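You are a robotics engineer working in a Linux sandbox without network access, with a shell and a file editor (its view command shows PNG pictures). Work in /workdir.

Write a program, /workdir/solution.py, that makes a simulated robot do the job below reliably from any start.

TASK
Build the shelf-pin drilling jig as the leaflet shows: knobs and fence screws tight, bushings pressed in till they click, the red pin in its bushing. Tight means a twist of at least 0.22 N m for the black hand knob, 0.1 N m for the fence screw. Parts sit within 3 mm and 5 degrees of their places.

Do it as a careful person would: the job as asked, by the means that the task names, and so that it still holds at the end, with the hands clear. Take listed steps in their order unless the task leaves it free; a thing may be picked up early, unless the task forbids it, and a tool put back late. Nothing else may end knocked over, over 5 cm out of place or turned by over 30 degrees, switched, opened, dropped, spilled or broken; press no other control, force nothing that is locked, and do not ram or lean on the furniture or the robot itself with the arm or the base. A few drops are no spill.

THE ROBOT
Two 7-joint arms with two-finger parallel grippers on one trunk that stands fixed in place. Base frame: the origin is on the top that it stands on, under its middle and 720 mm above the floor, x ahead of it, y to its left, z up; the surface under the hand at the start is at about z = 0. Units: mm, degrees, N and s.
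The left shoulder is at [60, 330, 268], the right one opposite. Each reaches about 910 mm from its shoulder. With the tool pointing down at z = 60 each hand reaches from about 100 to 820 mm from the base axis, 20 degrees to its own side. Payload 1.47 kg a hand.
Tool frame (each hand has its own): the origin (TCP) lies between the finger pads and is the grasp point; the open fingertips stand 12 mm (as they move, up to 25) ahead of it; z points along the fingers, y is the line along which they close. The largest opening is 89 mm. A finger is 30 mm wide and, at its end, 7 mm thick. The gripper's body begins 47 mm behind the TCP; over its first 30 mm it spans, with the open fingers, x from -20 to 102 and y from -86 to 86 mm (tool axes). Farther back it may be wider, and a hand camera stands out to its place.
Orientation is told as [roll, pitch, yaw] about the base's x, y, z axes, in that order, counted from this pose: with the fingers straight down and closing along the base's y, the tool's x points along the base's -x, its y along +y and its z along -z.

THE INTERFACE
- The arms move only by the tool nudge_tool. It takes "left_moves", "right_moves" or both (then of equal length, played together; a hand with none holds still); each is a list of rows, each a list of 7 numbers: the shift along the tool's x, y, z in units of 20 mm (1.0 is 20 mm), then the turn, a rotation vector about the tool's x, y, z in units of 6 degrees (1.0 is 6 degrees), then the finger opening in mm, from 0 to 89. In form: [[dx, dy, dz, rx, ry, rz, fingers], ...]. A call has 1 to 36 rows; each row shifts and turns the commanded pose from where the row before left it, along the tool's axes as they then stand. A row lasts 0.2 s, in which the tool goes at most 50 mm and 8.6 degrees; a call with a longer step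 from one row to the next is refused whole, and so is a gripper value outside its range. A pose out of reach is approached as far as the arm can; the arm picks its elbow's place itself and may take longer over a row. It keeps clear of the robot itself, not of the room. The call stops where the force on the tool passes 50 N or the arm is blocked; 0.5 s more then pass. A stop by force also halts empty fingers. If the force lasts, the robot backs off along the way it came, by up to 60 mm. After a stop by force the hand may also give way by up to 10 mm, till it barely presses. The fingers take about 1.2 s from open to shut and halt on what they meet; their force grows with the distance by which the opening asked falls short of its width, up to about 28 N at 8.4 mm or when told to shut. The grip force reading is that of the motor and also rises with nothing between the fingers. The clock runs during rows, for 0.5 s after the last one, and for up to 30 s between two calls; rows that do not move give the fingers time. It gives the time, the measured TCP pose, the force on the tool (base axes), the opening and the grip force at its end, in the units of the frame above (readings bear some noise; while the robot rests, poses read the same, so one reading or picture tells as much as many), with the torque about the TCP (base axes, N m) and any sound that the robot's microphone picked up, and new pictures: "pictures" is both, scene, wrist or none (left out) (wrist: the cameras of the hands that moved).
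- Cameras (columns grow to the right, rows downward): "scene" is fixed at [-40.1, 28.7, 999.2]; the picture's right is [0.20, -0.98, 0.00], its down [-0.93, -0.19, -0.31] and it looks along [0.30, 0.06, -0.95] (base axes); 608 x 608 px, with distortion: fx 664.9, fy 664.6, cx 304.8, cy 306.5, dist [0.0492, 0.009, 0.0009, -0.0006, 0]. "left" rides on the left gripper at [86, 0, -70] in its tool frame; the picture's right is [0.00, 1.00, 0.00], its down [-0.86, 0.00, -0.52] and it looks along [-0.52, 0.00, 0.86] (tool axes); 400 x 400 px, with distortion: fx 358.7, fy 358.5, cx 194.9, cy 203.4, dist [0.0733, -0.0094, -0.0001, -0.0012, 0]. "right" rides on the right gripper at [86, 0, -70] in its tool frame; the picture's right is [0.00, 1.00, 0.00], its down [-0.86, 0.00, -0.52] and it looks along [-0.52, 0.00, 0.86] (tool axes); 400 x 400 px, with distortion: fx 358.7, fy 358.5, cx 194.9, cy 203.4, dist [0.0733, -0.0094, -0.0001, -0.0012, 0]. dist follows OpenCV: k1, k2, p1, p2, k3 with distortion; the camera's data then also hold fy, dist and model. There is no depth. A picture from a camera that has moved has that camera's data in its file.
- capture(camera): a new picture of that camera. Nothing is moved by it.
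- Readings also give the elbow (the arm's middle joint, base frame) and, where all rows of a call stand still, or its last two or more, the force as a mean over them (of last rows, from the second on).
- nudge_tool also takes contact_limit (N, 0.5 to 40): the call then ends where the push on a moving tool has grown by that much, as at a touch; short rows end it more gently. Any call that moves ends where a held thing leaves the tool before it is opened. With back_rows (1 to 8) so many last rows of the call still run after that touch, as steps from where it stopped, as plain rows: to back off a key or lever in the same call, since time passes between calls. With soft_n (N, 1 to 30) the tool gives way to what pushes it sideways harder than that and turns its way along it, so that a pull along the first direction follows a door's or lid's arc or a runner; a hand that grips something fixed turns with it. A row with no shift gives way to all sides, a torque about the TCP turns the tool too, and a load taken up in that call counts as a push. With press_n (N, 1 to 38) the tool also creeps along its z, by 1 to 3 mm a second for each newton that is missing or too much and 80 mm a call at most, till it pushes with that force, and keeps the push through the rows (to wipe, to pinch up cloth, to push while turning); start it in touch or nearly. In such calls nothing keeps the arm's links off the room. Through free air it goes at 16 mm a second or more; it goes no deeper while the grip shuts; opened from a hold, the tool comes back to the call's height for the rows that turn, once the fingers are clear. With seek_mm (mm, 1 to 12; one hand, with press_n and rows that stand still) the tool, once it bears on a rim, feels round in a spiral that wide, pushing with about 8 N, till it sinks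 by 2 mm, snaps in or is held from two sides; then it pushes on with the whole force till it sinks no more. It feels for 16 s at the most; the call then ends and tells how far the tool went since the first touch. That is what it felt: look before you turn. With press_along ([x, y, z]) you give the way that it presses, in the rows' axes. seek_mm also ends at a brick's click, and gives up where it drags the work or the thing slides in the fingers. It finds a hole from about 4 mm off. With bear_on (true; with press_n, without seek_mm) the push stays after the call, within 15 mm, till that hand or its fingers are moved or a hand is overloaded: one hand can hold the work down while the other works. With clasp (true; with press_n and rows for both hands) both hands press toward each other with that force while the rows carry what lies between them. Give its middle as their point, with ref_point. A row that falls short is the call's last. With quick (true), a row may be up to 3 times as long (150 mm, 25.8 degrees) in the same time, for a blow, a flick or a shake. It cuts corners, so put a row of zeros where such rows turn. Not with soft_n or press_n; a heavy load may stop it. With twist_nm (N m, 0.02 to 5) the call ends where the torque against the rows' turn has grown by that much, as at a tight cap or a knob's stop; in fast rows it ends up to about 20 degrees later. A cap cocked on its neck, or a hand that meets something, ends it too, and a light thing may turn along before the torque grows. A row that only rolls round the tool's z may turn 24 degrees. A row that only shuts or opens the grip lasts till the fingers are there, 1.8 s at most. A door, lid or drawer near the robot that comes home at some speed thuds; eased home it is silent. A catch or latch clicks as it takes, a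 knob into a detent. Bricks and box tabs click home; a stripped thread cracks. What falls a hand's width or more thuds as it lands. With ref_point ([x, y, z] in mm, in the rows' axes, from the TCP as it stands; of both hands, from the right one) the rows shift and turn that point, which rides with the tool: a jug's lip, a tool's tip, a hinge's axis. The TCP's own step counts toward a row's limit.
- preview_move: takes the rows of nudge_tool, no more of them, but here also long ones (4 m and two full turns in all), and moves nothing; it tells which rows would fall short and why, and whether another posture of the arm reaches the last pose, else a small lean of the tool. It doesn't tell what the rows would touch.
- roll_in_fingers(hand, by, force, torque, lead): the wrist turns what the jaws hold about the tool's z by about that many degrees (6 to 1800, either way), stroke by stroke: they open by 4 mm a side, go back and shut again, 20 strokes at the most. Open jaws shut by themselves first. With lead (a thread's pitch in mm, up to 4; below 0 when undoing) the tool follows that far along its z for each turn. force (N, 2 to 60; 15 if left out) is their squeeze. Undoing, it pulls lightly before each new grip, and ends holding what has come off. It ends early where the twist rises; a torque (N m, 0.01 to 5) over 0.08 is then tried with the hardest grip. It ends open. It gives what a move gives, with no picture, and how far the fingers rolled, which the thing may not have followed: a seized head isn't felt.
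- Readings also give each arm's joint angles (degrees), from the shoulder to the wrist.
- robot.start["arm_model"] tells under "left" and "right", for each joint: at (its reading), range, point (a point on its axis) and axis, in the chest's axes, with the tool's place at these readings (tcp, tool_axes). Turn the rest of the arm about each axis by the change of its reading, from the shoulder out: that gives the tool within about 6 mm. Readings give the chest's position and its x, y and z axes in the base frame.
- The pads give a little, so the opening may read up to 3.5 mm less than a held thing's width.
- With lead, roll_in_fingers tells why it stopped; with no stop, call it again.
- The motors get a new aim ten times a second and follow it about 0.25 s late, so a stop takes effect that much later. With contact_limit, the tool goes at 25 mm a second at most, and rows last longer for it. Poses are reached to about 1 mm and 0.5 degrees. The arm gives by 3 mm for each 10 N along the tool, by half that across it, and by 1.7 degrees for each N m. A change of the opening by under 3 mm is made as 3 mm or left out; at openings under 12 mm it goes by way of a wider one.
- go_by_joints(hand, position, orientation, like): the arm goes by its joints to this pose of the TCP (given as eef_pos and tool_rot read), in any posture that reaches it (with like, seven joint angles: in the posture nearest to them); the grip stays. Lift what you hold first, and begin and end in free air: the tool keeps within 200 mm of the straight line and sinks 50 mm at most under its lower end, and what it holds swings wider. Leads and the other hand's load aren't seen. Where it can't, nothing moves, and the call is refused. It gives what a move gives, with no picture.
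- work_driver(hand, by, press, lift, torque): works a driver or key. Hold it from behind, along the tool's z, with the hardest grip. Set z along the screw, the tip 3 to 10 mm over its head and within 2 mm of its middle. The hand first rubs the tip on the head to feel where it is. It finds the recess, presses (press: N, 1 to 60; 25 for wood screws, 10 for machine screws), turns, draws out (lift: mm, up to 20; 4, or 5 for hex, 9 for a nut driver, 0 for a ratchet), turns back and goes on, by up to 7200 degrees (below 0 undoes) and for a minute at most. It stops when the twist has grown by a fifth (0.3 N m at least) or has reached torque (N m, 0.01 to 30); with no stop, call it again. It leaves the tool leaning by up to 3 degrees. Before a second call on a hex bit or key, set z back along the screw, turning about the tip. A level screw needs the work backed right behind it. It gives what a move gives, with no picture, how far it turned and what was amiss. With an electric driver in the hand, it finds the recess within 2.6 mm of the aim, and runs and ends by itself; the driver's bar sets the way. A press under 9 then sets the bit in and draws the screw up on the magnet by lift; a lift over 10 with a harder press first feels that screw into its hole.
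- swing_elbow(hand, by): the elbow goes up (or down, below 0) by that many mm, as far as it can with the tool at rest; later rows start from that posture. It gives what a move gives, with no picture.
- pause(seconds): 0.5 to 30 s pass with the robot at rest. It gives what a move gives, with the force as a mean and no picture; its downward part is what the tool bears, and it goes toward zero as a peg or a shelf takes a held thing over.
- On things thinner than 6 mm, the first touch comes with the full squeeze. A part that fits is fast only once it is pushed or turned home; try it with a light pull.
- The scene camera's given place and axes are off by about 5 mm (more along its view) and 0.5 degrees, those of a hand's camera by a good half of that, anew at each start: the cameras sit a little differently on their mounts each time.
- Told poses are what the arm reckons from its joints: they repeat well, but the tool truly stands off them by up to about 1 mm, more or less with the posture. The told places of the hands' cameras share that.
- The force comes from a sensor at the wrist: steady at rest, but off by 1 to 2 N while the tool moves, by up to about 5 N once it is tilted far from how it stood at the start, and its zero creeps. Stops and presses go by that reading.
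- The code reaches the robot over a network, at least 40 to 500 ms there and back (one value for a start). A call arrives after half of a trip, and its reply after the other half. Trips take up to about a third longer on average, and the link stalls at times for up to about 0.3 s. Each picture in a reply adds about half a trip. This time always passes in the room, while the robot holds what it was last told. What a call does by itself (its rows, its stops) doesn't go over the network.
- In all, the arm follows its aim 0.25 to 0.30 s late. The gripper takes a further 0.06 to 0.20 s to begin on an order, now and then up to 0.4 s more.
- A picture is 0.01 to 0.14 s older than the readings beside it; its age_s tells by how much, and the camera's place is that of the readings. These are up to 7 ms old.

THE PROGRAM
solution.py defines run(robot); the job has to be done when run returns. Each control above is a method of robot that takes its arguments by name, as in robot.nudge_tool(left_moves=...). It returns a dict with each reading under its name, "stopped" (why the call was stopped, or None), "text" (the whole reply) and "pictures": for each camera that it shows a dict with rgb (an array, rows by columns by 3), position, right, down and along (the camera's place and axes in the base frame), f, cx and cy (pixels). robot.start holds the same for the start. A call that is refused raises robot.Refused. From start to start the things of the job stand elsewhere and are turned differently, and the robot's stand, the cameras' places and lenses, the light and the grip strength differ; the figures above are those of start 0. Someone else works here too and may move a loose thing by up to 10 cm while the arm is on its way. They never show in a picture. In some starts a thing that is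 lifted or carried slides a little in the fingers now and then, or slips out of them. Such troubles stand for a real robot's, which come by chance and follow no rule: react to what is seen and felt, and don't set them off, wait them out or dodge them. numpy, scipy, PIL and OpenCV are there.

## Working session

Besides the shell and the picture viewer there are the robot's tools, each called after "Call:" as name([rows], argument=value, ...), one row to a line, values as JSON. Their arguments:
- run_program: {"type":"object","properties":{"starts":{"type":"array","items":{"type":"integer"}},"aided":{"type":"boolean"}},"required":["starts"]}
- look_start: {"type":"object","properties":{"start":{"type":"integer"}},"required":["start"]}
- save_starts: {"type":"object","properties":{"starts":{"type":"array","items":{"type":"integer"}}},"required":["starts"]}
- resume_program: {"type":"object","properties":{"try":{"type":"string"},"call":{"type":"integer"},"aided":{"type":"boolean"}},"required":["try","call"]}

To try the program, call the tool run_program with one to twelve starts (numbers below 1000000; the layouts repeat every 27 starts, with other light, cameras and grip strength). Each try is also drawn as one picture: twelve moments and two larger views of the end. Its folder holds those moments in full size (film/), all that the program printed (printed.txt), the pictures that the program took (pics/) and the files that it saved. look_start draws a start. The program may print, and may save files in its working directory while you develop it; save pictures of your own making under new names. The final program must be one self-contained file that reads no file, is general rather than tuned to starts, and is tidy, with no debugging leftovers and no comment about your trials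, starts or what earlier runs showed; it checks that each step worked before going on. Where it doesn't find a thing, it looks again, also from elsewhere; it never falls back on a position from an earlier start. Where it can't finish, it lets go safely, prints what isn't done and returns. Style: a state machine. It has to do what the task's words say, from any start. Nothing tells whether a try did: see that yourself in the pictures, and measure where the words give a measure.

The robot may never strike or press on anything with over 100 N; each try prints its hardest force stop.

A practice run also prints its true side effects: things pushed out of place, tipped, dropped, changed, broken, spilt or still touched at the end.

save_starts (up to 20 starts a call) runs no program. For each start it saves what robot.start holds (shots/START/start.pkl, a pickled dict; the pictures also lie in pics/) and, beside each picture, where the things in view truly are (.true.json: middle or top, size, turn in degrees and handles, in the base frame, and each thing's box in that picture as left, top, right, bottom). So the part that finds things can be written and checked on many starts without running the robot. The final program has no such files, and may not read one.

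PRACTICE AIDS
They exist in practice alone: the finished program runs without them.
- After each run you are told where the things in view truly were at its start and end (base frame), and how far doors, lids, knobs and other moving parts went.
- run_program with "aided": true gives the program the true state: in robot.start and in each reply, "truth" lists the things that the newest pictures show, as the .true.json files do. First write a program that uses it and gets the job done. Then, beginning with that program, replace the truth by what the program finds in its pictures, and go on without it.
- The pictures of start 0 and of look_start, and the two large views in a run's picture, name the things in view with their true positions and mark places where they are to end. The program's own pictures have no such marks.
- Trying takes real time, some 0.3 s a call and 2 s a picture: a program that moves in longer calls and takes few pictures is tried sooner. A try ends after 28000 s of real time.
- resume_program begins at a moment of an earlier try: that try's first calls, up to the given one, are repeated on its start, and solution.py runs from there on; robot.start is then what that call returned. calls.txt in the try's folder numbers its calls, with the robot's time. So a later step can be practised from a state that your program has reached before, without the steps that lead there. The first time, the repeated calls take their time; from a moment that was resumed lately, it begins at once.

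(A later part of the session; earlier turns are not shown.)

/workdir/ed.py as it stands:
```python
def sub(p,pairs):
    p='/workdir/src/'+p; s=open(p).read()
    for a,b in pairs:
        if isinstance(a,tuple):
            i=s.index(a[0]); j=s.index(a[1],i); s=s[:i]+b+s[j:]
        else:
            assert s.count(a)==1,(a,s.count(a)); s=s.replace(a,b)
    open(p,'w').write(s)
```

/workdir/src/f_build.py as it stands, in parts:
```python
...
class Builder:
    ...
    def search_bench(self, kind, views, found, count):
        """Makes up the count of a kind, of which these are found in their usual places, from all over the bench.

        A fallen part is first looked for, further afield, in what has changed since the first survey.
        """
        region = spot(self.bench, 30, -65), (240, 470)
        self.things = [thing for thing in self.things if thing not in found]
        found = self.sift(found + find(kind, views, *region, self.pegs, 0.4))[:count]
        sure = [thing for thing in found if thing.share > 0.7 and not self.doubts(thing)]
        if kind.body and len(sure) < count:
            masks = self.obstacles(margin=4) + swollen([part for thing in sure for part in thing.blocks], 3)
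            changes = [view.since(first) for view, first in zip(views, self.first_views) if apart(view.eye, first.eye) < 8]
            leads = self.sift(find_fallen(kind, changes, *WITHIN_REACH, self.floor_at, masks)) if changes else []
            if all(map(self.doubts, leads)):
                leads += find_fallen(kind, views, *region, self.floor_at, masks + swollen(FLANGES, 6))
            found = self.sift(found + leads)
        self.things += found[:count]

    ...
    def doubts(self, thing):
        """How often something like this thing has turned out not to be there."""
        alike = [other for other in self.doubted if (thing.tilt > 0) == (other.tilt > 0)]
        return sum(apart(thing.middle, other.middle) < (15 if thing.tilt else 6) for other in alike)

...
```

```bash
cd /workdir && cat dev.py; cat build.sh; cat rec.sh; cat tr.sh; cat res.py; ls
```

```text
# ======== development wrapper
import pickle as _pk, time as _time, traceback as _tb
_run=run
def run(robot):
    f=open('trace.txt','w'); G=globals(); S={'n':0,'t':0,'pic':0,'T':{}}; views=[]
    def log(*a): print(*a,file=f,flush=True)
    def fm(a,d=1): return '['+' '.join(f'{x:.{d}f}' for x in np.ravel(a))+']'
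    def truth(r):
        for t in r.get('truth',[]):
            key=(t['name'],tuple(t['centre']),t.get('tilt'))
            if key not in S['T']: S['T'][key]=1; log('      T',t['name'],t['centre'],t.get('yaw'),t.get('tilt'))
    class P:
        start=robot.start; Refused=robot.Refused
        def __getattr__(s,name):
            def call(**kw):
                r=getattr(robot,name)(**kw); S['n']+=1
                if name=='capture': S['pic']+=1; truth(r); return r
                if name=='preview_move': return r
                h='left' if 'left_moves' in kw else 'right' if 'right_moves' in kw else kw.get('hand'); S['t']=r['time_s']
                import sys; fr=sys._getframe(1); names=[]
                while fr and len(names)<3:
                    if fr.f_code.co_name not in('play','w','<lambda>','<listcomp>','follow','glide'): names.append(fr.f_code.co_name)
                    fr=fr.f_back
                log(f"#{S['n']} {r['time_s']:.0f} {h[0]} {names[1]}.{names[0]}",fm(r[h+'_eef_pos']),fm(r[h+'_tool_rot']),'F'+fm(r[h+'_contact_force']),'Tz%.2f'%r[h+'_wrist_torque'][2],'w',r[h+'_gripper_width'],'J'+fm(np.array(r[h+'_joint angles'])[[0,2,4]],0),r.get('heard',''),('STOP '+r['stopped'][:150]) if r['stopped'] else '')
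                known=('time_s','stopped','text','pictures','truth','heard','chest position','chest axes')
                extra={k:v for k,v in r.items() if k not in known and not k.startswith(('left','right','stop'))}
                if extra: log('      X',extra)
                if name=='work_driver' or (kw.get('twist_nm') and not r['stopped'] and r['time_s']-S.get('t0',0)<2.5): log(r['text'][:200],'...',r['text'][r['text'].find('chest axes'):])
                S['t0']=r['time_s']
                return r
            return call
    _look=Hand.look
    def look(h):
        v=_look(h); v.n=S['pic']; views.append(dict(n=v.n,call=S['n'],side=h.side,cor=h.correction,tcp=v.tcp,tool=v.tool,blocks=[tuple(b) for b in v.blocks],width=float(h.width),state=S.get('state'),load=h.load and (h.load.kind.name,h.load.offset,h.load.skew)))
        log('   look',v.n); return v
    Hand.look=look
    _fit=G['fit']
    def fit(vs,outlines,pose,*a,**k):
        p,q=_fit(vs,outlines,pose,*a,**k)
        import sys; fr=sys._getframe(1); n=fr.f_code.co_name
        if n=='measured': n=fr.f_locals['self'].kind.name+'/'+fr.f_back.f_code.co_name
        if n=='fit_jig': n=fr.f_back.f_code.co_name
        if n=='<genexpr>': n='held'
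        if not n.endswith(('find','<listcomp>','leaning_washer','spot_jig')): log('   fit',n,[v.n for v in vs],fm(p,2),'d',fm(p[:3]-np.array(pose[:3]),2),'%.2f'%q)
        return p,q
    G['fit']=fit
    _find=G['find']
    def find(kind,vs,*a,**k):
        T=_find(kind,vs,*a,**k); log('   find',kind.name,[v.n for v in vs],*['%s%s %.2f*%.2f'%(fm(t.pose),'L' if t.kind is LEANING_WASHER else '',t.share,t.score) for t in T[:8]]); return T
    G['find']=find
    _ff=G['fit_fallen']
    def fit_fallen(kind,vs,place,floor,step,blocks):
        t=_ff(kind,vs,place,floor,step,blocks)
        if t.score>0.35 or step<1: log('   fallen',kind.name,[v.n for v in vs] if step<1 else '',fm(t.middle),'head %.0f tilt %.0f q %.2f'%(t.pose[2],t.tilt,t.score))
        return t
    G['fit_fallen']=fit_fallen
    _cal=Hand.calibrate
    def cal(h,vs,c): _cal(h,vs,c); log('   cal',fm(c[:3]),fm(np.degrees(c[3:])),fm(h.bias,2),fm(h.lens_to_tcp,2))
    Hand.calibrate=cal
    _carry=Builder.carry_to; dropped=set()
    def carry_to(b,hand,seat):
        import zlib; name=S['state']; rng=np.random.default_rng([zlib.crc32(name.encode()),int(abs(b.bench[0]*1000+b.bench[1]*100)),SEED])
        p=max([v for k,v in DROP.items() if k in name]+[0])
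        if name not in dropped and rng.random()<p:
            dropped.add(name); log('   DROP',name); goal=b.pose_of(seat)[:2]
            hand.slide(LOW,30)
            path=hand.line([((*goal,LOW),hand.yaw)],40)[:8]; k=rng.integers(0,min(3,len(path))); rows=[]
            for i,(place,axes) in enumerate(path[:k+2]+path[:k+2][-1:]*6):
                rows.append([float(v) for v in (*(hand.axes.T@(place-hand.aim)/20),0,0,0,hand.load.width+9 if k<=i<k+3 else 0)]); hand.aim=place
            hand.note(b.robot.nudge_tool(**{f"{hand.side}_moves":rows}),True)
        return _carry(b,hand,seat)
    Builder.carry_to=carry_to
    import io as _io, base64 as _b64
    names={}
    for k,v in list(G.items()):
        if isinstance(v,(Kind,Seat)) or (isinstance(v,type) and k in ('Thing','Hand','Load','Block','Trouble','OutOfReach','Seat')): names[k]=v
        elif k.endswith('_SEATS'): names.update({f'{k}{i}':x for i,x in enumerate(v)})
    ids={id(v):k for k,v in names.items()}
    class Pk(_pk.Pickler):
        def persistent_id(s,o):
            if isinstance(o,View):
                if o.n not in firsts:
                    firsts[o.n]=({**o.picture,'rgb':cv2.imencode('.png',np.asarray(o.picture['rgb'],np.uint8))[1].tobytes()},o.tcp,o.tool,o.eye,o.axes); _pk.dump(firsts,open('firsts.pkl','wb'))
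                return ('view',o.n)
            return 'robot' if isinstance(o,P) else ids.get(id(o))
    firsts={}
    def unview(n):
        pic,tcp,tool,eye,axes=_pk.loads(_b64.b64decode(FIRSTS))[n]; pic['rgb']=cv2.imdecode(np.frombuffer(pic['rgb'],np.uint8),1)
        v=View(pic,np.zeros(6),tcp,tool,[]); v.eye,v.axes,v.n=eye,axes,n; return v
    class Up(_pk.Unpickler):
        def persistent_load(s,k): return S['P'] if k=='robot' else unview(k[1]) if isinstance(k,tuple) else names[k]
    def save(b,name):
        if b.troubles: name+='+%d'%len(b.troubles)
        for h in (b.left,b.right): h.reply={k:v for k,v in h.reply.items() if k not in ('pictures','truth','arm_model')}
        o=_io.BytesIO(); Pk(o).dump(b.__dict__); saved[name]=(S['n'],_b64.b64encode(o.getvalue()).decode()); _pk.dump(saved,open('states.pkl','wb'))
    saved={}
    if RESUME:
        S['n']=RESUME[1]; _init=Builder.__init__
        def init(b,r): _init(b,r); b.__dict__.update(Up(_io.BytesIO(_b64.b64decode(RESUME[2]))).load())
        Builder.__init__=init
    _states=Builder.states
    def states(b):
        A=_states(b); S['b']=b
        if RESUME: K=list(A); A={k:A[k] for k in K[K.index(RESUME[0].split('+')[0]):]}; '+' in RESUME[0] and dropped.add(RESUME[0].split('+')[0])
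        def wrapd(name,fn):
            def w():
                log('==',name,'call',S['n'],'t',S['t']); S['state']=name
                save(b,name)
                if name==STOP_AT: raise SystemExit
                if any(k in name for k in SKIP): return
                if DROP and len(b.troubles)>=5: log('!! GIVEUP',name); b.give_up(); return
                try: fn()
                except Exception as e: log('!!',name,repr(e)); raise
            return w
        return {k:wrapd(k,v) for k,v in A.items()}
    Builder.states=states
    truth(robot.start); t0=_time.process_time()
    S['P']=P()
    try: _run(S['P'])
    except SystemExit: pass
    except Exception: log(_tb.format_exc()); print(_tb.format_exc()[-600:])
    _pk.dump(views,open('views.pkl','wb')); print('calls',S['n'],'t',S['t'],'cpu %.0f'%(_time.process_time()-t0))
STOP_AT=None; RESUME=None; DROP={}; SEED=0; SKIP=()
#!/bin/bash
cd /workdir; cat src/a_head.py src/b_view.py src/c_edges.py src/d_kinds.py src/e_hand.py src/f_build.py > prog.py
if [ "$1" = final ]; then cp prog.py solution.py; else cat prog.py dev.py > solution.py; fi
python -m pyflakes prog.py 2>/dev/null; python -c "import prog"
#!/bin/bash
# rec.sh run : summary of the recoveries
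grep "^==\|^!!\|DROP\|   fallen .*\[[0-9, ]*\] \[\|hand_over.grip\|set_down.slide\|Traceback\|Error" /workdir/runs/$1/trace.txt | sed 's/ call \([0-9]*\) t.*/ c\1/; s/Trouble//; s/\] \[[-0-9. ]*\] F.* w / w /; s/J\[.*//' | awk '/^==/{if($2$3$4$5!=last)printf "\n%s", $0; else printf " |%s", $NF; last=$2$3$4$5; sub(/c[0-9]+$/,"",last); next}{printf " ;%s",$0}' | cut -c1-${W:-700}
#!/bin/bash
# tr.sh run from to [exclude] : compact trace
sed -n "/== $2/,/== ${3:-zzzz}/p" /workdir/runs/$1/trace.txt | grep -v "${4:-\.settle\|travel.move\|^   look\|^      T}" | sed 's/STOP stopped in row/STOP/; s/(.* hand): the force on the tool changed.*/touch/; s/-0.0 /0 /g; s/ 0.0 / 0 /g; s/\[0.0 /[0 /g; s/ Tz-\?0.0[012]//; s/\[-\?0\(\.[0-5]\)\? -\?0\(\.[0-5]\)\? \(-\?[0-9.]*\)\] F/y\3 F/; s/ F\[-\?0\(\.[0-9]\)\? -\?0\(\.[0-9]\)\? -\?0\(\.[0-9]\)\?\]//' | cut -c1-${W:-150}
import sys,pickle,os
# res.py run "state" ["stop state"]
os.system('/workdir/build.sh'); n,b=pickle.load(open(f'/workdir/runs/{sys.argv[1]}/states.pkl','rb'))[sys.argv[2]]
open('/workdir/solution.py','a').write(f"\nRESUME=({sys.argv[2]!r},{n},{b!r})\nSTOP_AT={(sys.argv[3] if len(sys.argv)>3 else None)!r}\n"); print('call',n)

import base64
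f=f'/workdir/runs/{sys.argv[1]}/firsts.pkl'
if os.path.exists(f): open('/workdir/solution.py','a').write(f"FIRSTS={base64.b64encode(open(f,'rb').read())!r}\n")
build.sh
cal1.pkl
camlib.py
corpus.py
corpus1.pkl
cview.py
dbg.py
dev.py
drop.txt
e1.py
e2.py
e3.py
e4.py
e5.py
e6.py
ed.py
exp1.py
kin.py
last.sh
lg.sh
lib0.py
lib1.py
m1.png
m2.png
mont.py
montr.py
pic.sh
pics
prog.py
put.txt
rec.sh
res.py
runs
shots
solution.py
src
src_bak_0210
src_bak_0940
start0
survey.py
t1.py
t10.py
t11.py
t12.py
t13.py
t14.py
t15.py
t16.py
t2.py
t20.py
t21.py
t22.py
t23.py
t24.py
t25.py
t26.py
t27.py
t28.py
t29.py
t3.py
t30.py
t31.py
t32.py
t33.py
t34.py
t35.py
t36.py
t37.py
t38.py
t39.py
t4.py
t40.py
t41.py
t42.py
t5.py
t6.py
t7.py
t8.py
t9.py
tr.sh
vis.py
x1.py
x2.py
x3.py
x4.py
```

```bash
cd /workdir && ls runs | tail -12; for r in $(ls runs | tail -30); do [ -f runs/$r/trace.txt ] && sed -n '/== survey the bench/,/== fit spacer 1/p' runs/$r/trace.txt | grep "   find" | grep -v "tray\|bar\|fence\|driver" ; done | python3 -c "
import sys,re,collections
D=collections.defaultdict(list)
cnt={'spacer':2,'knob':2,'bushing':6,'pin':1,'washer':2,'screw':2}
for l in sys.stdin:
    k=l.split()[1]
    v=[(float(a),float(b)) for a,b in re.findall(r'(\d\.\d\d)\*(\d\.\d\d)',l)]
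    D[k]+=[round(a*b,2) for a,b in v[:cnt[k]]]
    D[k+' extra']+=[round(a*b,2) for a,b in v[cnt[k]:cnt[k]+1]]
for k,v in D.items(): v=sorted(v); print(k,len(v),v[:8] if 'extra' not in k else v[-8:], v[len(v)//2] if v else '')
"
```

```text
049_start206
049_start247
050_start200
051_start257
051_start259
052_start200
053_start200
054_start200
055_start200
056_start261
057_start262
058_start262
spacer 40 [0.42, 0.61, 0.65, 0.67, 0.71, 0.72, 0.74, 0.75] 0.87
spacer extra 0 [] 
knob 39 [0.38, 0.45, 0.49, 0.52, 0.6, 0.62, 0.65, 0.65] 0.77
knob extra 1 [0.24] 0.24
bushing 120 [0.58, 0.63, 0.65, 0.68, 0.7, 0.7, 0.71, 0.71] 0.91
bushing extra 13 [0.27, 0.28, 0.3, 0.31, 0.34, 0.35, 0.37, 0.4] 0.28
pin 20 [0.57, 0.75, 0.75, 0.76, 0.77, 0.77, 0.78, 0.8] 0.83
pin extra 4 [0.34, 0.36, 0.4, 0.45] 0.4
washer 40 [0.38, 0.41, 0.43, 0.48, 0.69, 0.72, 0.72, 0.75] 0.97
washer extra 6 [0.25, 0.26, 0.29, 0.31, 0.32, 0.34] 0.31
screw 40 [0.47, 0.52, 0.54, 0.58, 0.58, 0.59, 0.6, 0.6] 0.71
screw extra 19 [0.32, 0.33, 0.34, 0.37, 0.37, 0.37, 0.4, 0.41] 0.29
```

```bash
cd /workdir && python - <<'E'
from ed import sub
sub('f_build.py',[("sure = [thing for thing in found if thing.share > 0.7 and not self.doubts(thing)]","sure = [thing for thing in found if min(thing.share, thing.score) > 0.7 and not self.doubts(thing)]")])
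E
./build.sh; ls -la solution.py
```

```text
-rw-r--r-- 1 agent agent 105306 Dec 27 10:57 solution.py
```

Call:
run_program(starts=[247,290,291,292,293,294,295,296], aided=true)

```text
start 247: the program ran to its end; ended at 1367 s after 766 calls; force stops 0; side effects: none; picture: runs/059_start247/film.png
truly, at the start (base frame, mm): jig base middle [220.0, 10.0, 37.0], turned -90.0 degrees; guide bar middle [332.0, -21.0, 9.0], turned -95.0 degrees; jig fence middle [397.0, 8.0, 10.0], turned -86.0 degrees; jig spacer middle [308.0, 206.0, 10.0], turned -101.0 degrees; fender washer middle [204.0, -215.0, 29.0], turned -90.0 degrees; jig spacer middle [309.0, 282.0, 10.0], turned -89.0 degrees; fender washer middle [204.0, -274.0, 29.0], turned -89.0 degrees; index pin middle [256.0, -295.0, 26.0], turned -90.0 degrees; drill bushing middle [204.0, 265.0, 21.0], turned -90.0 degrees; drill bushing middle [204.0, 215.0, 21.0], turned -90.0 degrees; drill bushing middle [256.0, 315.0, 21.0], turned -90.0 degrees; drill bushing middle [256.0, 265.0, 21.0], turned -90.0 degrees; drill bushing middle [256.0, 215.0, 21.0], turned -90.0 degrees; black hand knob middle [406.0, 203.0, 11.0], turned -104.0 degrees; fence screw middle [256.0, -195.0, 21.0], turned -90.0 degrees; black hand knob middle [283.0, 379.0, 11.0], turned -50.0 degrees
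truly, at the end (base frame, mm): jig base middle [221.0, 6.0, 37.0], turned -89.0 degrees; guide bar middle [199.0, 6.0, 47.0], turned -89.0 degrees; jig fence middle [246.0, 6.0, 24.0], turned -89.0 degrees; index pin middle [198.0, 86.0, 59.0], turned -89.0 degrees; drill bushing middle [199.0, 22.0, 53.0], turned -90.0 degrees; drill bushing middle [200.0, -74.0, 53.0], turned -90.0 degrees; drill bushing middle [200.0, -42.0, 53.0], turned -90.0 degrees; drill bushing middle [199.0, -10.0, 53.0], turned -90.0 degrees; drill bushing middle [198.0, 86.0, 53.0], turned -89.0 degrees; drill bushing middle [198.0, 54.0, 53.0], turned -91.0 degrees; black hand knob middle [198.0, 131.0, 69.0], turned -143.0 degrees; fence screw middle [245.0, 76.0, 21.0], turned -162.0 degrees; black hand knob middle [200.0, -119.0, 69.0], turned -101.0 degrees; fence screw middle [247.0, -64.0, 21.0], turned -164.0 degrees; padauk strip middle [236.0, 568.0, 16.0], turned -91.0 degrees; maple strip middle [230.0, 520.0, 16.0], turned -91.0 degrees
fit spacer 2: the fingers missed the spacer
The jig is built.
calls 766 t 1367.3 cpu 38

start 290: the program ran to its end; ended at 1577 s after 824 calls; force stops 0; side effects: none; picture: runs/059_start290/film.png
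truly, at the start (base frame, mm): jig base middle [270.0, 60.0, 37.0], turned -90.0 degrees; guide bar middle [383.0, 57.0, 9.0], turned -91.0 degrees; jig fence middle [445.0, 91.0, 10.0], turned -95.0 degrees; jig spacer middle [375.0, 298.0, 10.0], turned -95.0 degrees; fender washer middle [254.0, -165.0, 29.0], turned -90.0 degrees; jig spacer middle [349.0, 402.0, 10.0], turned -64.0 degrees; fender washer middle [272.0, -206.0, 19.0], turned -87.0 degrees; index pin middle [306.0, -245.0, 26.0], turned -90.0 degrees; drill bushing middle [254.0, 365.0, 21.0], turned -90.0 degrees; drill bushing middle [254.0, 315.0, 21.0], turned -90.0 degrees; drill bushing middle [254.0, 265.0, 21.0], turned -90.0 degrees; drill bushing middle [306.0, 365.0, 21.0], turned -90.0 degrees; drill bushing middle [306.0, 315.0, 21.0], turned -90.0 degrees; drill bushing middle [306.0, 265.0, 21.0], turned -90.0 degrees; black hand knob middle [400.0, 245.0, 11.0], turned -91.0 degrees; fence screw middle [306.0, -145.0, 21.0], turned -90.0 degrees
truly, at the end (base frame, mm): jig base middle [268.0, 59.0, 37.0], turned -87.0 degrees; guide bar middle [246.0, 58.0, 47.0], turned -87.0 degrees; jig fence middle [293.0, 61.0, 24.0], turned -87.0 degrees; index pin middle [241.0, 138.0, 59.0], turned -88.0 degrees; drill bushing middle [243.0, 106.0, 53.0], turned -88.0 degrees; drill bushing middle [251.0, -22.0, 53.0], turned -87.0 degrees; drill bushing middle [241.0, 138.0, 53.0], turned -89.0 degrees; drill bushing middle [249.0, 10.0, 53.0], turned -86.0 degrees; drill bushing middle [245.0, 74.0, 53.0], turned -87.0 degrees; drill bushing middle [247.0, 42.0, 53.0], turned -87.0 degrees; black hand knob middle [239.0, 183.0, 69.0], turned -131.0 degrees; fence screw middle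 [289.0, 131.0, 21.0], turned -163.0 degrees; black hand knob middle [252.0, -66.0, 69.0], turned -113.0 degrees; fence screw middle [297.0, -9.0, 21.0], turned -160.0 degrees; pressure bar middle [283.0, 520.0, 15.0], turned -90.0 degrees; maple strip middle [280.0, 570.0, 16.0], turned -91.0 degrees
fit guide bar 1: the guide bar does not go in
The jig is built.
calls 824 t 1577.2 cpu 28

start 291: the program ran to its end; ended at 2504 s after 1285 calls; force stops 0; side effects: none; picture: runs/059_start291/film.png
truly, at the start (base frame, mm): jig base middle [270.0, 60.0, 37.0], turned -90.0 degrees; guide bar middle [372.0, 86.0, 9.0], turned -93.0 degrees; jig fence middle [443.0, 52.0, 10.0], turned -89.0 degrees; jig spacer middle [348.0, 279.0, 10.0], turned -82.0 degrees; fender washer middle [254.0, -182.0, 24.0], turned -98.0 degrees; jig spacer middle [369.0, 364.0, 10.0], turned -104.0 degrees; fender washer middle [254.0, -225.0, 29.0], turned -90.0 degrees; index pin middle [306.0, -245.0, 26.0], turned -90.0 degrees; drill bushing middle [254.0, 365.0, 21.0], turned -90.0 degrees; drill bushing middle [254.0, 315.0, 21.0], turned -90.0 degrees; drill bushing middle [254.0, 265.0, 21.0], turned -90.0 degrees; drill bushing middle [306.0, 365.0, 21.0], turned -90.0 degrees; drill bushing middle [306.0, 315.0, 21.0], turned -90.0 degrees; drill bushing middle [306.0, 265.0, 21.0], turned -90.0 degrees; black hand knob middle [411.0, 275.0, 11.0], turned -69.0 degrees; fence screw middle [306.0, -145.0, 21.0], turned -90.0 degrees
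truly, at the end (base frame, mm): jig base middle [267.0, 59.0, 37.0], turned -93.0 degrees; guide bar middle [245.0, 60.0, 47.0], turned -92.0 degrees; jig fence middle [293.0, 90.0, 26.0], turned -93.0 degrees; jig spacer middle [251.0, 185.0, 28.0], turned 13.0 degrees; fender washer middle [250.0, 185.0, 57.0], turned -58.0 degrees; index pin middle [248.0, 139.0, 59.0], turned -93.0 degrees; drill bushing middle [241.0, -20.0, 53.0], turned -93.0 degrees; drill bushing middle [244.0, 44.0, 53.0], turned -92.0 degrees; drill bushing middle [247.0, 108.0, 53.0], turned -92.0 degrees; drill bushing middle [243.0, 12.0, 53.0], turned -93.0 degrees; drill bushing middle [245.0, 76.0, 53.0], turned -92.0 degrees; drill bushing middle [248.0, 140.0, 53.0], turned -92.0 degrees; black hand knob middle [250.0, 185.0, 69.0], turned -111.0 degrees; black hand knob middle [239.0, -65.0, 69.0], turned -102.0 degrees; fence screw middle [296.0, 116.0, 41.0], turned -8.0 degrees; pressure bar middle [283.0, 520.0, 15.0], turned -90.0 degrees
set screw 1: the screw is not on its seat
set screw 1: the screw is not on its seat
set screw 1: the screw is not where it was
set screw 1: the screw is not where it was
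set screw 1: the screw is not where it was
set screw 1: the screw is not where it was
set screw 1: the screw is not where it was
set screw 1: the screw is not where it was
set screw 1: the screw is not where it was
set screw 1: the screw is not where it was
set screw 1: no screw is in sight
set screw 1: the screw is not where it was
Not done: "set screw 1" and all that follows it.
calls 1285 t 2503.9 cpu 221

start 292: the program ran to its end; ended at 1944 s after 973 calls; force stops 0; side effects: none; picture: runs/059_start292/film.png
truly, at the start (base frame, mm): jig base middle [270.0, 60.0, 37.0], turned -90.0 degrees; guide bar middle [379.0, 58.0, 9.0], turned -89.0 degrees; jig fence middle [435.0, 94.0, 10.0], turned -94.0 degrees; jig spacer middle [358.0, 252.0, 10.0], turned -90.0 degrees; fender washer middle [258.0, -180.0, 24.0], turned -73.0 degrees; jig spacer middle [360.0, 338.0, 10.0], turned -103.0 degrees; fender washer middle [254.0, -225.0, 29.0], turned -90.0 degrees; index pin middle [306.0, -245.0, 26.0], turned -90.0 degrees; drill bushing middle [254.0, 365.0, 21.0], turned -90.0 degrees; drill bushing middle [254.0, 315.0, 21.0], turned -90.0 degrees; drill bushing middle [254.0, 265.0, 21.0], turned -90.0 degrees; drill bushing middle [306.0, 365.0, 21.0], turned -90.0 degrees; drill bushing middle [306.0, 315.0, 21.0], turned -90.0 degrees; drill bushing middle [306.0, 265.0, 21.0], turned -90.0 degrees; black hand knob middle [419.0, 254.0, 11.0], turned -78.0 degrees; fence screw middle [306.0, -145.0, 21.0], turned -90.0 degrees
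truly, at the end (base frame, mm): jig base middle [274.0, 64.0, 37.0], turned -92.0 degrees; guide bar middle [252.0, 64.0, 47.0], turned -91.0 degrees; jig fence middle [299.0, 64.0, 24.0], turned -92.0 degrees; index pin middle [254.0, 144.0, 59.0], turned -93.0 degrees; drill bushing middle [254.0, 144.0, 53.0], turned -70.0 degrees; drill bushing middle [250.0, -16.0, 53.0], turned -91.0 degrees; drill bushing middle [252.0, 80.0, 53.0], turned -92.0 degrees; drill bushing middle [251.0, 16.0, 53.0], turned -92.0 degrees; drill bushing middle [251.0, 48.0, 53.0], turned -91.0 degrees; drill bushing middle [253.0, 112.0, 53.0], turned -92.0 degrees; black hand knob middle [255.0, 190.0, 69.0], turned -125.0 degrees; fence screw middle [301.0, 134.0, 21.0], turned 176.0 degrees; black hand knob middle [248.0, -60.0, 69.0], turned -103.0 degrees; fence screw middle [297.0, -6.0, 21.0], turned -165.0 degrees; pressure bar middle [283.0, 520.0, 15.0], turned -90.0 degrees; maple strip middle [280.0, 570.0, 16.0], turned -91.0 degrees
press in bushing 3: the bushing has slipped from the fingers
The jig is built.
calls 973 t 1944.0 cpu 48

start 293: the program ran to its end; ended at 1583 s after 801 calls; force stops 0; side effects: none; picture: runs/059_start293/film.png
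truly, at the start (base frame, mm): jig base middle [270.0, 60.0, 37.0], turned -90.0 degrees; guide bar middle [385.0, 69.0, 9.0], turned -89.0 degrees; jig fence middle [440.0, 55.0, 10.0], turned -91.0 degrees; jig spacer middle [363.0, 253.0, 10.0], turned -117.0 degrees; fender washer middle [248.0, -186.0, 19.0], turned -96.0 degrees; jig spacer middle [375.0, 353.0, 10.0], turned -88.0 degrees; fender washer middle [254.0, -225.0, 29.0], turned -90.0 degrees; index pin middle [306.0, -245.0, 26.0], turned -90.0 degrees; drill bushing middle [254.0, 365.0, 21.0], turned -90.0 degrees; drill bushing middle [254.0, 315.0, 21.0], turned -90.0 degrees; drill bushing middle [254.0, 265.0, 21.0], turned -90.0 degrees; drill bushing middle [306.0, 365.0, 21.0], turned -90.0 degrees; drill bushing middle [306.0, 315.0, 21.0], turned -90.0 degrees; drill bushing middle [306.0, 265.0, 21.0], turned -90.0 degrees; black hand knob middle [421.0, 271.0, 11.0], turned -85.0 degrees; fence screw middle [306.0, -145.0, 21.0], turned -90.0 degrees
truly, at the end (base frame, mm): jig base middle [269.0, 59.0, 37.0], turned -90.0 degrees; guide bar middle [247.0, 58.0, 47.0], turned -90.0 degrees; jig fence middle [294.0, 59.0, 24.0], turned -90.0 degrees; index pin middle [247.0, 138.0, 59.0], turned -91.0 degrees; drill bushing middle [247.0, 138.0, 53.0], turned -90.0 degrees; drill bushing middle [246.0, -22.0, 53.0], turned -91.0 degrees; drill bushing middle [247.0, 106.0, 53.0], turned -90.0 degrees; drill bushing middle [246.0, 10.0, 53.0], turned -91.0 degrees; drill bushing middle [247.0, 42.0, 53.0], turned -92.0 degrees; drill bushing middle [247.0, 74.0, 53.0], turned -91.0 degrees; black hand knob middle [248.0, 184.0, 69.0], turned -121.0 degrees; fence screw middle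 [295.0, 128.0, 21.0], turned -172.0 degrees; black hand knob middle [246.0, -66.0, 69.0], turned -125.0 degrees; fence screw middle [294.0, -12.0, 21.0], turned -164.0 degrees; pressure bar middle [283.0, 520.0, 15.0], turned -90.0 degrees; maple strip middle [280.0, 570.0, 16.0], turned -91.0 degrees
The jig is built.
calls 801 t 1583.1 cpu 35

start 294: the program ran to its end; ended at 1807 s after 890 calls; force stops 0; side effects: none; picture: runs/059_start294/film.png
truly, at the start (base frame, mm): jig base middle [270.0, 60.0, 37.0], turned -90.0 degrees; guide bar middle [385.0, 39.0, 9.0], turned -93.0 degrees; jig fence middle [443.0, 67.0, 10.0], turned -93.0 degrees; jig spacer middle [425.0, 224.0, 10.0], turned -103.0 degrees; fender washer middle [260.0, -143.0, 19.0], turned -86.0 degrees; jig spacer middle [370.0, 237.0, 10.0], turned -62.0 degrees; fender washer middle [269.0, -222.0, 24.0], turned -90.0 degrees; index pin middle [306.0, -245.0, 26.0], turned -90.0 degrees; drill bushing middle [254.0, 365.0, 21.0], turned -90.0 degrees; drill bushing middle [254.0, 315.0, 21.0], turned -90.0 degrees; drill bushing middle [254.0, 265.0, 21.0], turned -90.0 degrees; drill bushing middle [306.0, 365.0, 21.0], turned -90.0 degrees; drill bushing middle [306.0, 315.0, 21.0], turned -90.0 degrees; drill bushing middle [306.0, 265.0, 21.0], turned -90.0 degrees; black hand knob middle [366.0, 306.0, 11.0], turned -75.0 degrees; fence screw middle [306.0, -145.0, 21.0], turned -90.0 degrees
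truly, at the end (base frame, mm): jig base middle [267.0, 64.0, 37.0], turned -88.0 degrees; guide bar middle [245.0, 63.0, 47.0], turned -88.0 degrees; jig fence middle [292.0, 65.0, 24.0], turned -88.0 degrees; index pin middle [242.0, 143.0, 59.0], turned -90.0 degrees; drill bushing middle [248.0, -17.0, 53.0], turned -87.0 degrees; drill bushing middle [246.0, 47.0, 53.0], turned -88.0 degrees; drill bushing middle [242.0, 143.0, 53.0], turned -87.0 degrees; drill bushing middle [245.0, 79.0, 53.0], turned -88.0 degrees; drill bushing middle [247.0, 15.0, 53.0], turned -87.0 degrees; drill bushing middle [243.0, 111.0, 53.0], turned -88.0 degrees; black hand knob middle [249.0, -61.0, 69.0], turned -164.0 degrees; fence screw middle [294.0, -5.0, 21.0], turned -165.0 degrees; black hand knob middle [241.0, 189.0, 69.0], turned -77.0 degrees; fence screw middle [290.0, 135.0, 21.0], turned -162.0 degrees; pressure bar middle [283.0, 520.0, 15.0], turned -90.0 degrees; maple strip middle [280.0, 570.0, 16.0], turned -91.0 degrees
start knob 1: the fingers missed the knob
The jig is built.
calls 890 t 1806.5 cpu 43

start 295: the program ran to its end; ended at 1614 s after 832 calls; force stops 0; side effects: none; picture: runs/059_start295/film.png
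truly, at the start (base frame, mm): jig base middle [270.0, 60.0, 37.0], turned -90.0 degrees; guide bar middle [375.0, 93.0, 9.0], turned -91.0 degrees; jig fence middle [429.0, 37.0, 10.0], turned -87.0 degrees; jig spacer middle [452.0, 198.0, 10.0], turned -78.0 degrees; fender washer middle [265.0, -181.0, 19.0], turned -83.0 degrees; jig spacer middle [381.0, 284.0, 10.0], turned -104.0 degrees; fender washer middle [254.0, -225.0, 29.0], turned -90.0 degrees; index pin middle [306.0, -245.0, 26.0], turned -90.0 degrees; drill bushing middle [254.0, 365.0, 21.0], turned -90.0 degrees; drill bushing middle [254.0, 315.0, 21.0], turned -90.0 degrees; drill bushing middle [254.0, 265.0, 21.0], turned -90.0 degrees; drill bushing middle [306.0, 365.0, 21.0], turned -90.0 degrees; drill bushing middle [306.0, 315.0, 21.0], turned -90.0 degrees; drill bushing middle [306.0, 265.0, 21.0], turned -90.0 degrees; black hand knob middle [438.0, 282.0, 11.0], turned -91.0 degrees; fence screw middle [306.0, -145.0, 21.0], turned -90.0 degrees
truly, at the end (base frame, mm): jig base middle [265.0, 61.0, 37.0], turned -89.0 degrees; guide bar middle [243.0, 60.0, 47.0], turned -89.0 degrees; jig fence middle [290.0, 61.0, 24.0], turned -89.0 degrees; index pin middle [242.0, 140.0, 59.0], turned -90.0 degrees; drill bushing middle [242.0, 140.0, 53.0], turned -89.0 degrees; drill bushing middle [245.0, -20.0, 53.0], turned -88.0 degrees; drill bushing middle [244.0, 12.0, 53.0], turned -89.0 degrees; drill bushing middle [243.0, 76.0, 53.0], turned -88.0 degrees; drill bushing middle [244.0, 44.0, 53.0], turned -89.0 degrees; drill bushing middle [242.0, 108.0, 53.0], turned -89.0 degrees; black hand knob middle [241.0, 186.0, 69.0], turned -126.0 degrees; fence screw middle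 [289.0, 131.0, 21.0], turned -164.0 degrees; black hand knob middle [246.0, -64.0, 69.0], turned -109.0 degrees; fence screw middle [292.0, -9.0, 21.0], turned -162.0 degrees; pressure bar middle [283.0, 520.0, 15.0], turned -90.0 degrees; maple strip middle [280.0, 570.0, 16.0], turned -91.0 degrees
fit spacer 2: the fingers missed the spacer
The jig is built.
calls 832 t 1614.0 cpu 44

start 296: the program ran to its end; ended at 1485 s after 823 calls; force stops 0; side effects: none; picture: runs/059_start296/film.png
truly, at the start (base frame, mm): jig base middle [270.0, 60.0, 37.0], turned -90.0 degrees; guide bar middle [380.0, 47.0, 9.0], turned -92.0 degrees; jig fence middle [429.0, 83.0, 10.0], turned -89.0 degrees; jig spacer middle [388.0, 284.0, 10.0], turned -80.0 degrees; fender washer middle [271.0, -185.0, 19.0], turned -93.0 degrees; jig spacer middle [350.0, 384.0, 10.0], turned -98.0 degrees; fender washer middle [254.0, -225.0, 29.0], turned -90.0 degrees; index pin middle [306.0, -245.0, 26.0], turned -90.0 degrees; drill bushing middle [254.0, 365.0, 21.0], turned -90.0 degrees; drill bushing middle [254.0, 315.0, 21.0], turned -90.0 degrees; drill bushing middle [254.0, 265.0, 21.0], turned -90.0 degrees; drill bushing middle [306.0, 365.0, 21.0], turned -90.0 degrees; drill bushing middle [306.0, 315.0, 21.0], turned -90.0 degrees; drill bushing middle [306.0, 265.0, 21.0], turned -90.0 degrees; black hand knob middle [373.0, 231.0, 11.0], turned -90.0 degrees; fence screw middle [306.0, -145.0, 21.0], turned -90.0 degrees
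truly, at the end (base frame, mm): jig base middle [271.0, 64.0, 37.0], turned -92.0 degrees; guide bar middle [249.0, 64.0, 47.0], turned -92.0 degrees; jig fence middle [296.0, 63.0, 24.0], turned -92.0 degrees; index pin middle [252.0, 144.0, 59.0], turned -92.0 degrees; drill bushing middle [248.0, 16.0, 53.0], turned -92.0 degrees; drill bushing middle [249.0, 48.0, 53.0], turned -89.0 degrees; drill bushing middle [251.0, 112.0, 53.0], turned -91.0 degrees; drill bushing middle [247.0, -16.0, 53.0], turned -92.0 degrees; drill bushing middle [250.0, 80.0, 53.0], turned -90.0 degrees; drill bushing middle [252.0, 144.0, 53.0], turned -91.0 degrees; black hand knob middle [253.0, 190.0, 69.0], turned -123.0 degrees; fence screw middle [299.0, 133.0, 21.0], turned -164.0 degrees; black hand knob middle [245.0, -60.0, 69.0], turned -130.0 degrees; fence screw middle [294.0, -7.0, 21.0], turned -166.0 degrees; pressure bar middle [283.0, 520.0, 15.0], turned -90.0 degrees; maple strip middle [280.0, 570.0, 16.0], turned -91.0 degrees
fit guide bar 1: the fingers do not get round the guide bar
The jig is built.
calls 823 t 1485.1 cpu 40
```

```bash
cd /workdir && W=200 ./tr.sh 059_start291 "fit fence 1" "set screw 1" "\.settle\|travel.move" | head -70
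```

```text
== fit fence 1 call 741 t 1307.5
   look 105
   fit sight_jig [105] [270.77 56.65 -0.22 18.00] d [-0.05 -0.91 0.08] 0.98
   fit sight_jig [105] [270.77 56.61 -0.27 18.00] d [-0.00 -0.04 -0.05] 0.98
   look 106
   look 107
   fit fence/examine [106, 107] [442.44 51.29 1.28 20.00] d [-0.48 0.06 -0.01] 0.91
   fit examine [106, 107] [442.39 51.31 1.28 20.00] d [-0.05 0.02 0.00] 0.77
#749 1325 l settle.move [442.2 51.5 55.2] y-88.6 w 31.2 J[25 11 -5]  
#751 1328 l pinch.slide [443.1 51.6 33.1] y-88.6 w 31.2 J[26 10 -6]  
#752 1330 l pinch.grip [443.1 51.5 33.2] y-88.6 w 20.0 J[26 10 -6]  
#753 1332 l lift.slide [443.0 51.6 58.3] y-88.6 F[0 0 -1.0] w 20.0 J[25 11 -5]  
      T jig fence [297.0, 115.0, 137.0] -90.0 0
   look 108
   fit sight_jig [108] [270.73 56.61 -0.11 18.00] d [-0.04 -0.00 0.15] 0.98
   fit sight_jig [108] [270.73 56.61 -0.24 18.00] d [-0.00 -0.00 -0.13] 0.96
   fit held [108] [296.19 56.75 -0.42 150.58] d [-0.02 0.00 -0.02] 0.62
   fit held [108] [296.19 56.75 -0.42 150.57] d [-0.02 0.00 -0.02] 0.62
   fit held [108] [296.19 56.75 -0.43 150.58] d [-0.02 0.00 -0.02] 0.62
#756 1337 l settle.move [296.2 56.9 62.0] y-90.3 w 20.0 J[29 20 1]  
#757 1341 l insert.slide [296.4 56.6 50.0] [-0.1 0.6 -90.2] w 20.0 J[29 20 -1]  STOP 18 touch
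#758 1358 l insert.seek [294.7 60.5 47.5] [0.2 1.0 -92.7] F[4.1 -1.1 2.4] Tz0.14 w 20.0 J[29 20 -2]  
      X {'the left tool went since the first touch': [-1.9, 4.2, -2.5]}
#759 1360 l let_go.grip [294.7 60.6 47.4] [0.2 1.0 -92.6] w 29.2 J[29 20 -2]  
#760 1362 l let_go.slide [292.1 62.2 65.3] [-0.2 1.1 -93.1] w 29.2 J[29 20 1]  
#761 1363 l let_go.slide [291.8 62.4 160.6] [-0.1 1.1 -93.1] w 29.2 J[30 19 6]  
      T jig base [267.0, 59.0, 37.0] -93.0 0
      T guide bar [245.0, 60.0, 47.0] -92.0 0
      T jig fence [294.0, 119.0, 27.0] -93.0 2
      T jig spacer [251.0, 185.0, 28.0] 13.0 0
      T fender washer [250.0, 185.0, 57.0] -58.0 0
      T jig spacer [239.0, -65.0, 28.0] -107.0 0
      T fender washer [239.0, -65.0, 57.0] -75.0 0
      T index pin [248.0, 139.0, 59.0] -93.0 0
      T drill bushing [241.0, -20.0, 53.0] -93.0 0
      T drill bushing [244.0, 44.0, 53.0] -92.0 0
      T drill bushing [247.0, 108.0, 53.0] -92.0 0
      T drill bushing [243.0, 12.0, 53.0] -93.0 0
      T drill bushing [245.0, 76.0, 53.0] -92.0 0
      T drill bushing [248.0, 140.0, 53.0] -92.0 0
      T black hand knob [250.0, 185.0, 69.0] -111.0 0
   look 109
   fit sight_jig [109] [266.73 58.57 -2.36 18.00] d [-4.00 1.96 -2.12] 0.82
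   fit sight_jig [109] [266.78 58.62 -2.39 18.00] d [0.04 0.05 -0.03] 0.86
   look 110
   fit sight_jig [110] [266.49 58.69 -2.34 18.00] d [-0.29 0.08 0.05] 0.92
   fit sight_jig [110] [266.56 58.87 -2.41 18.00] d [0.07 0.17 -0.07] 0.88
   fit fence/is_seen_on [110] [291.02 57.83 -3.00 34.00] d [-0.51 0.02 -0.59] 0.52
== set screw 1 call 765 t 1365.3
```

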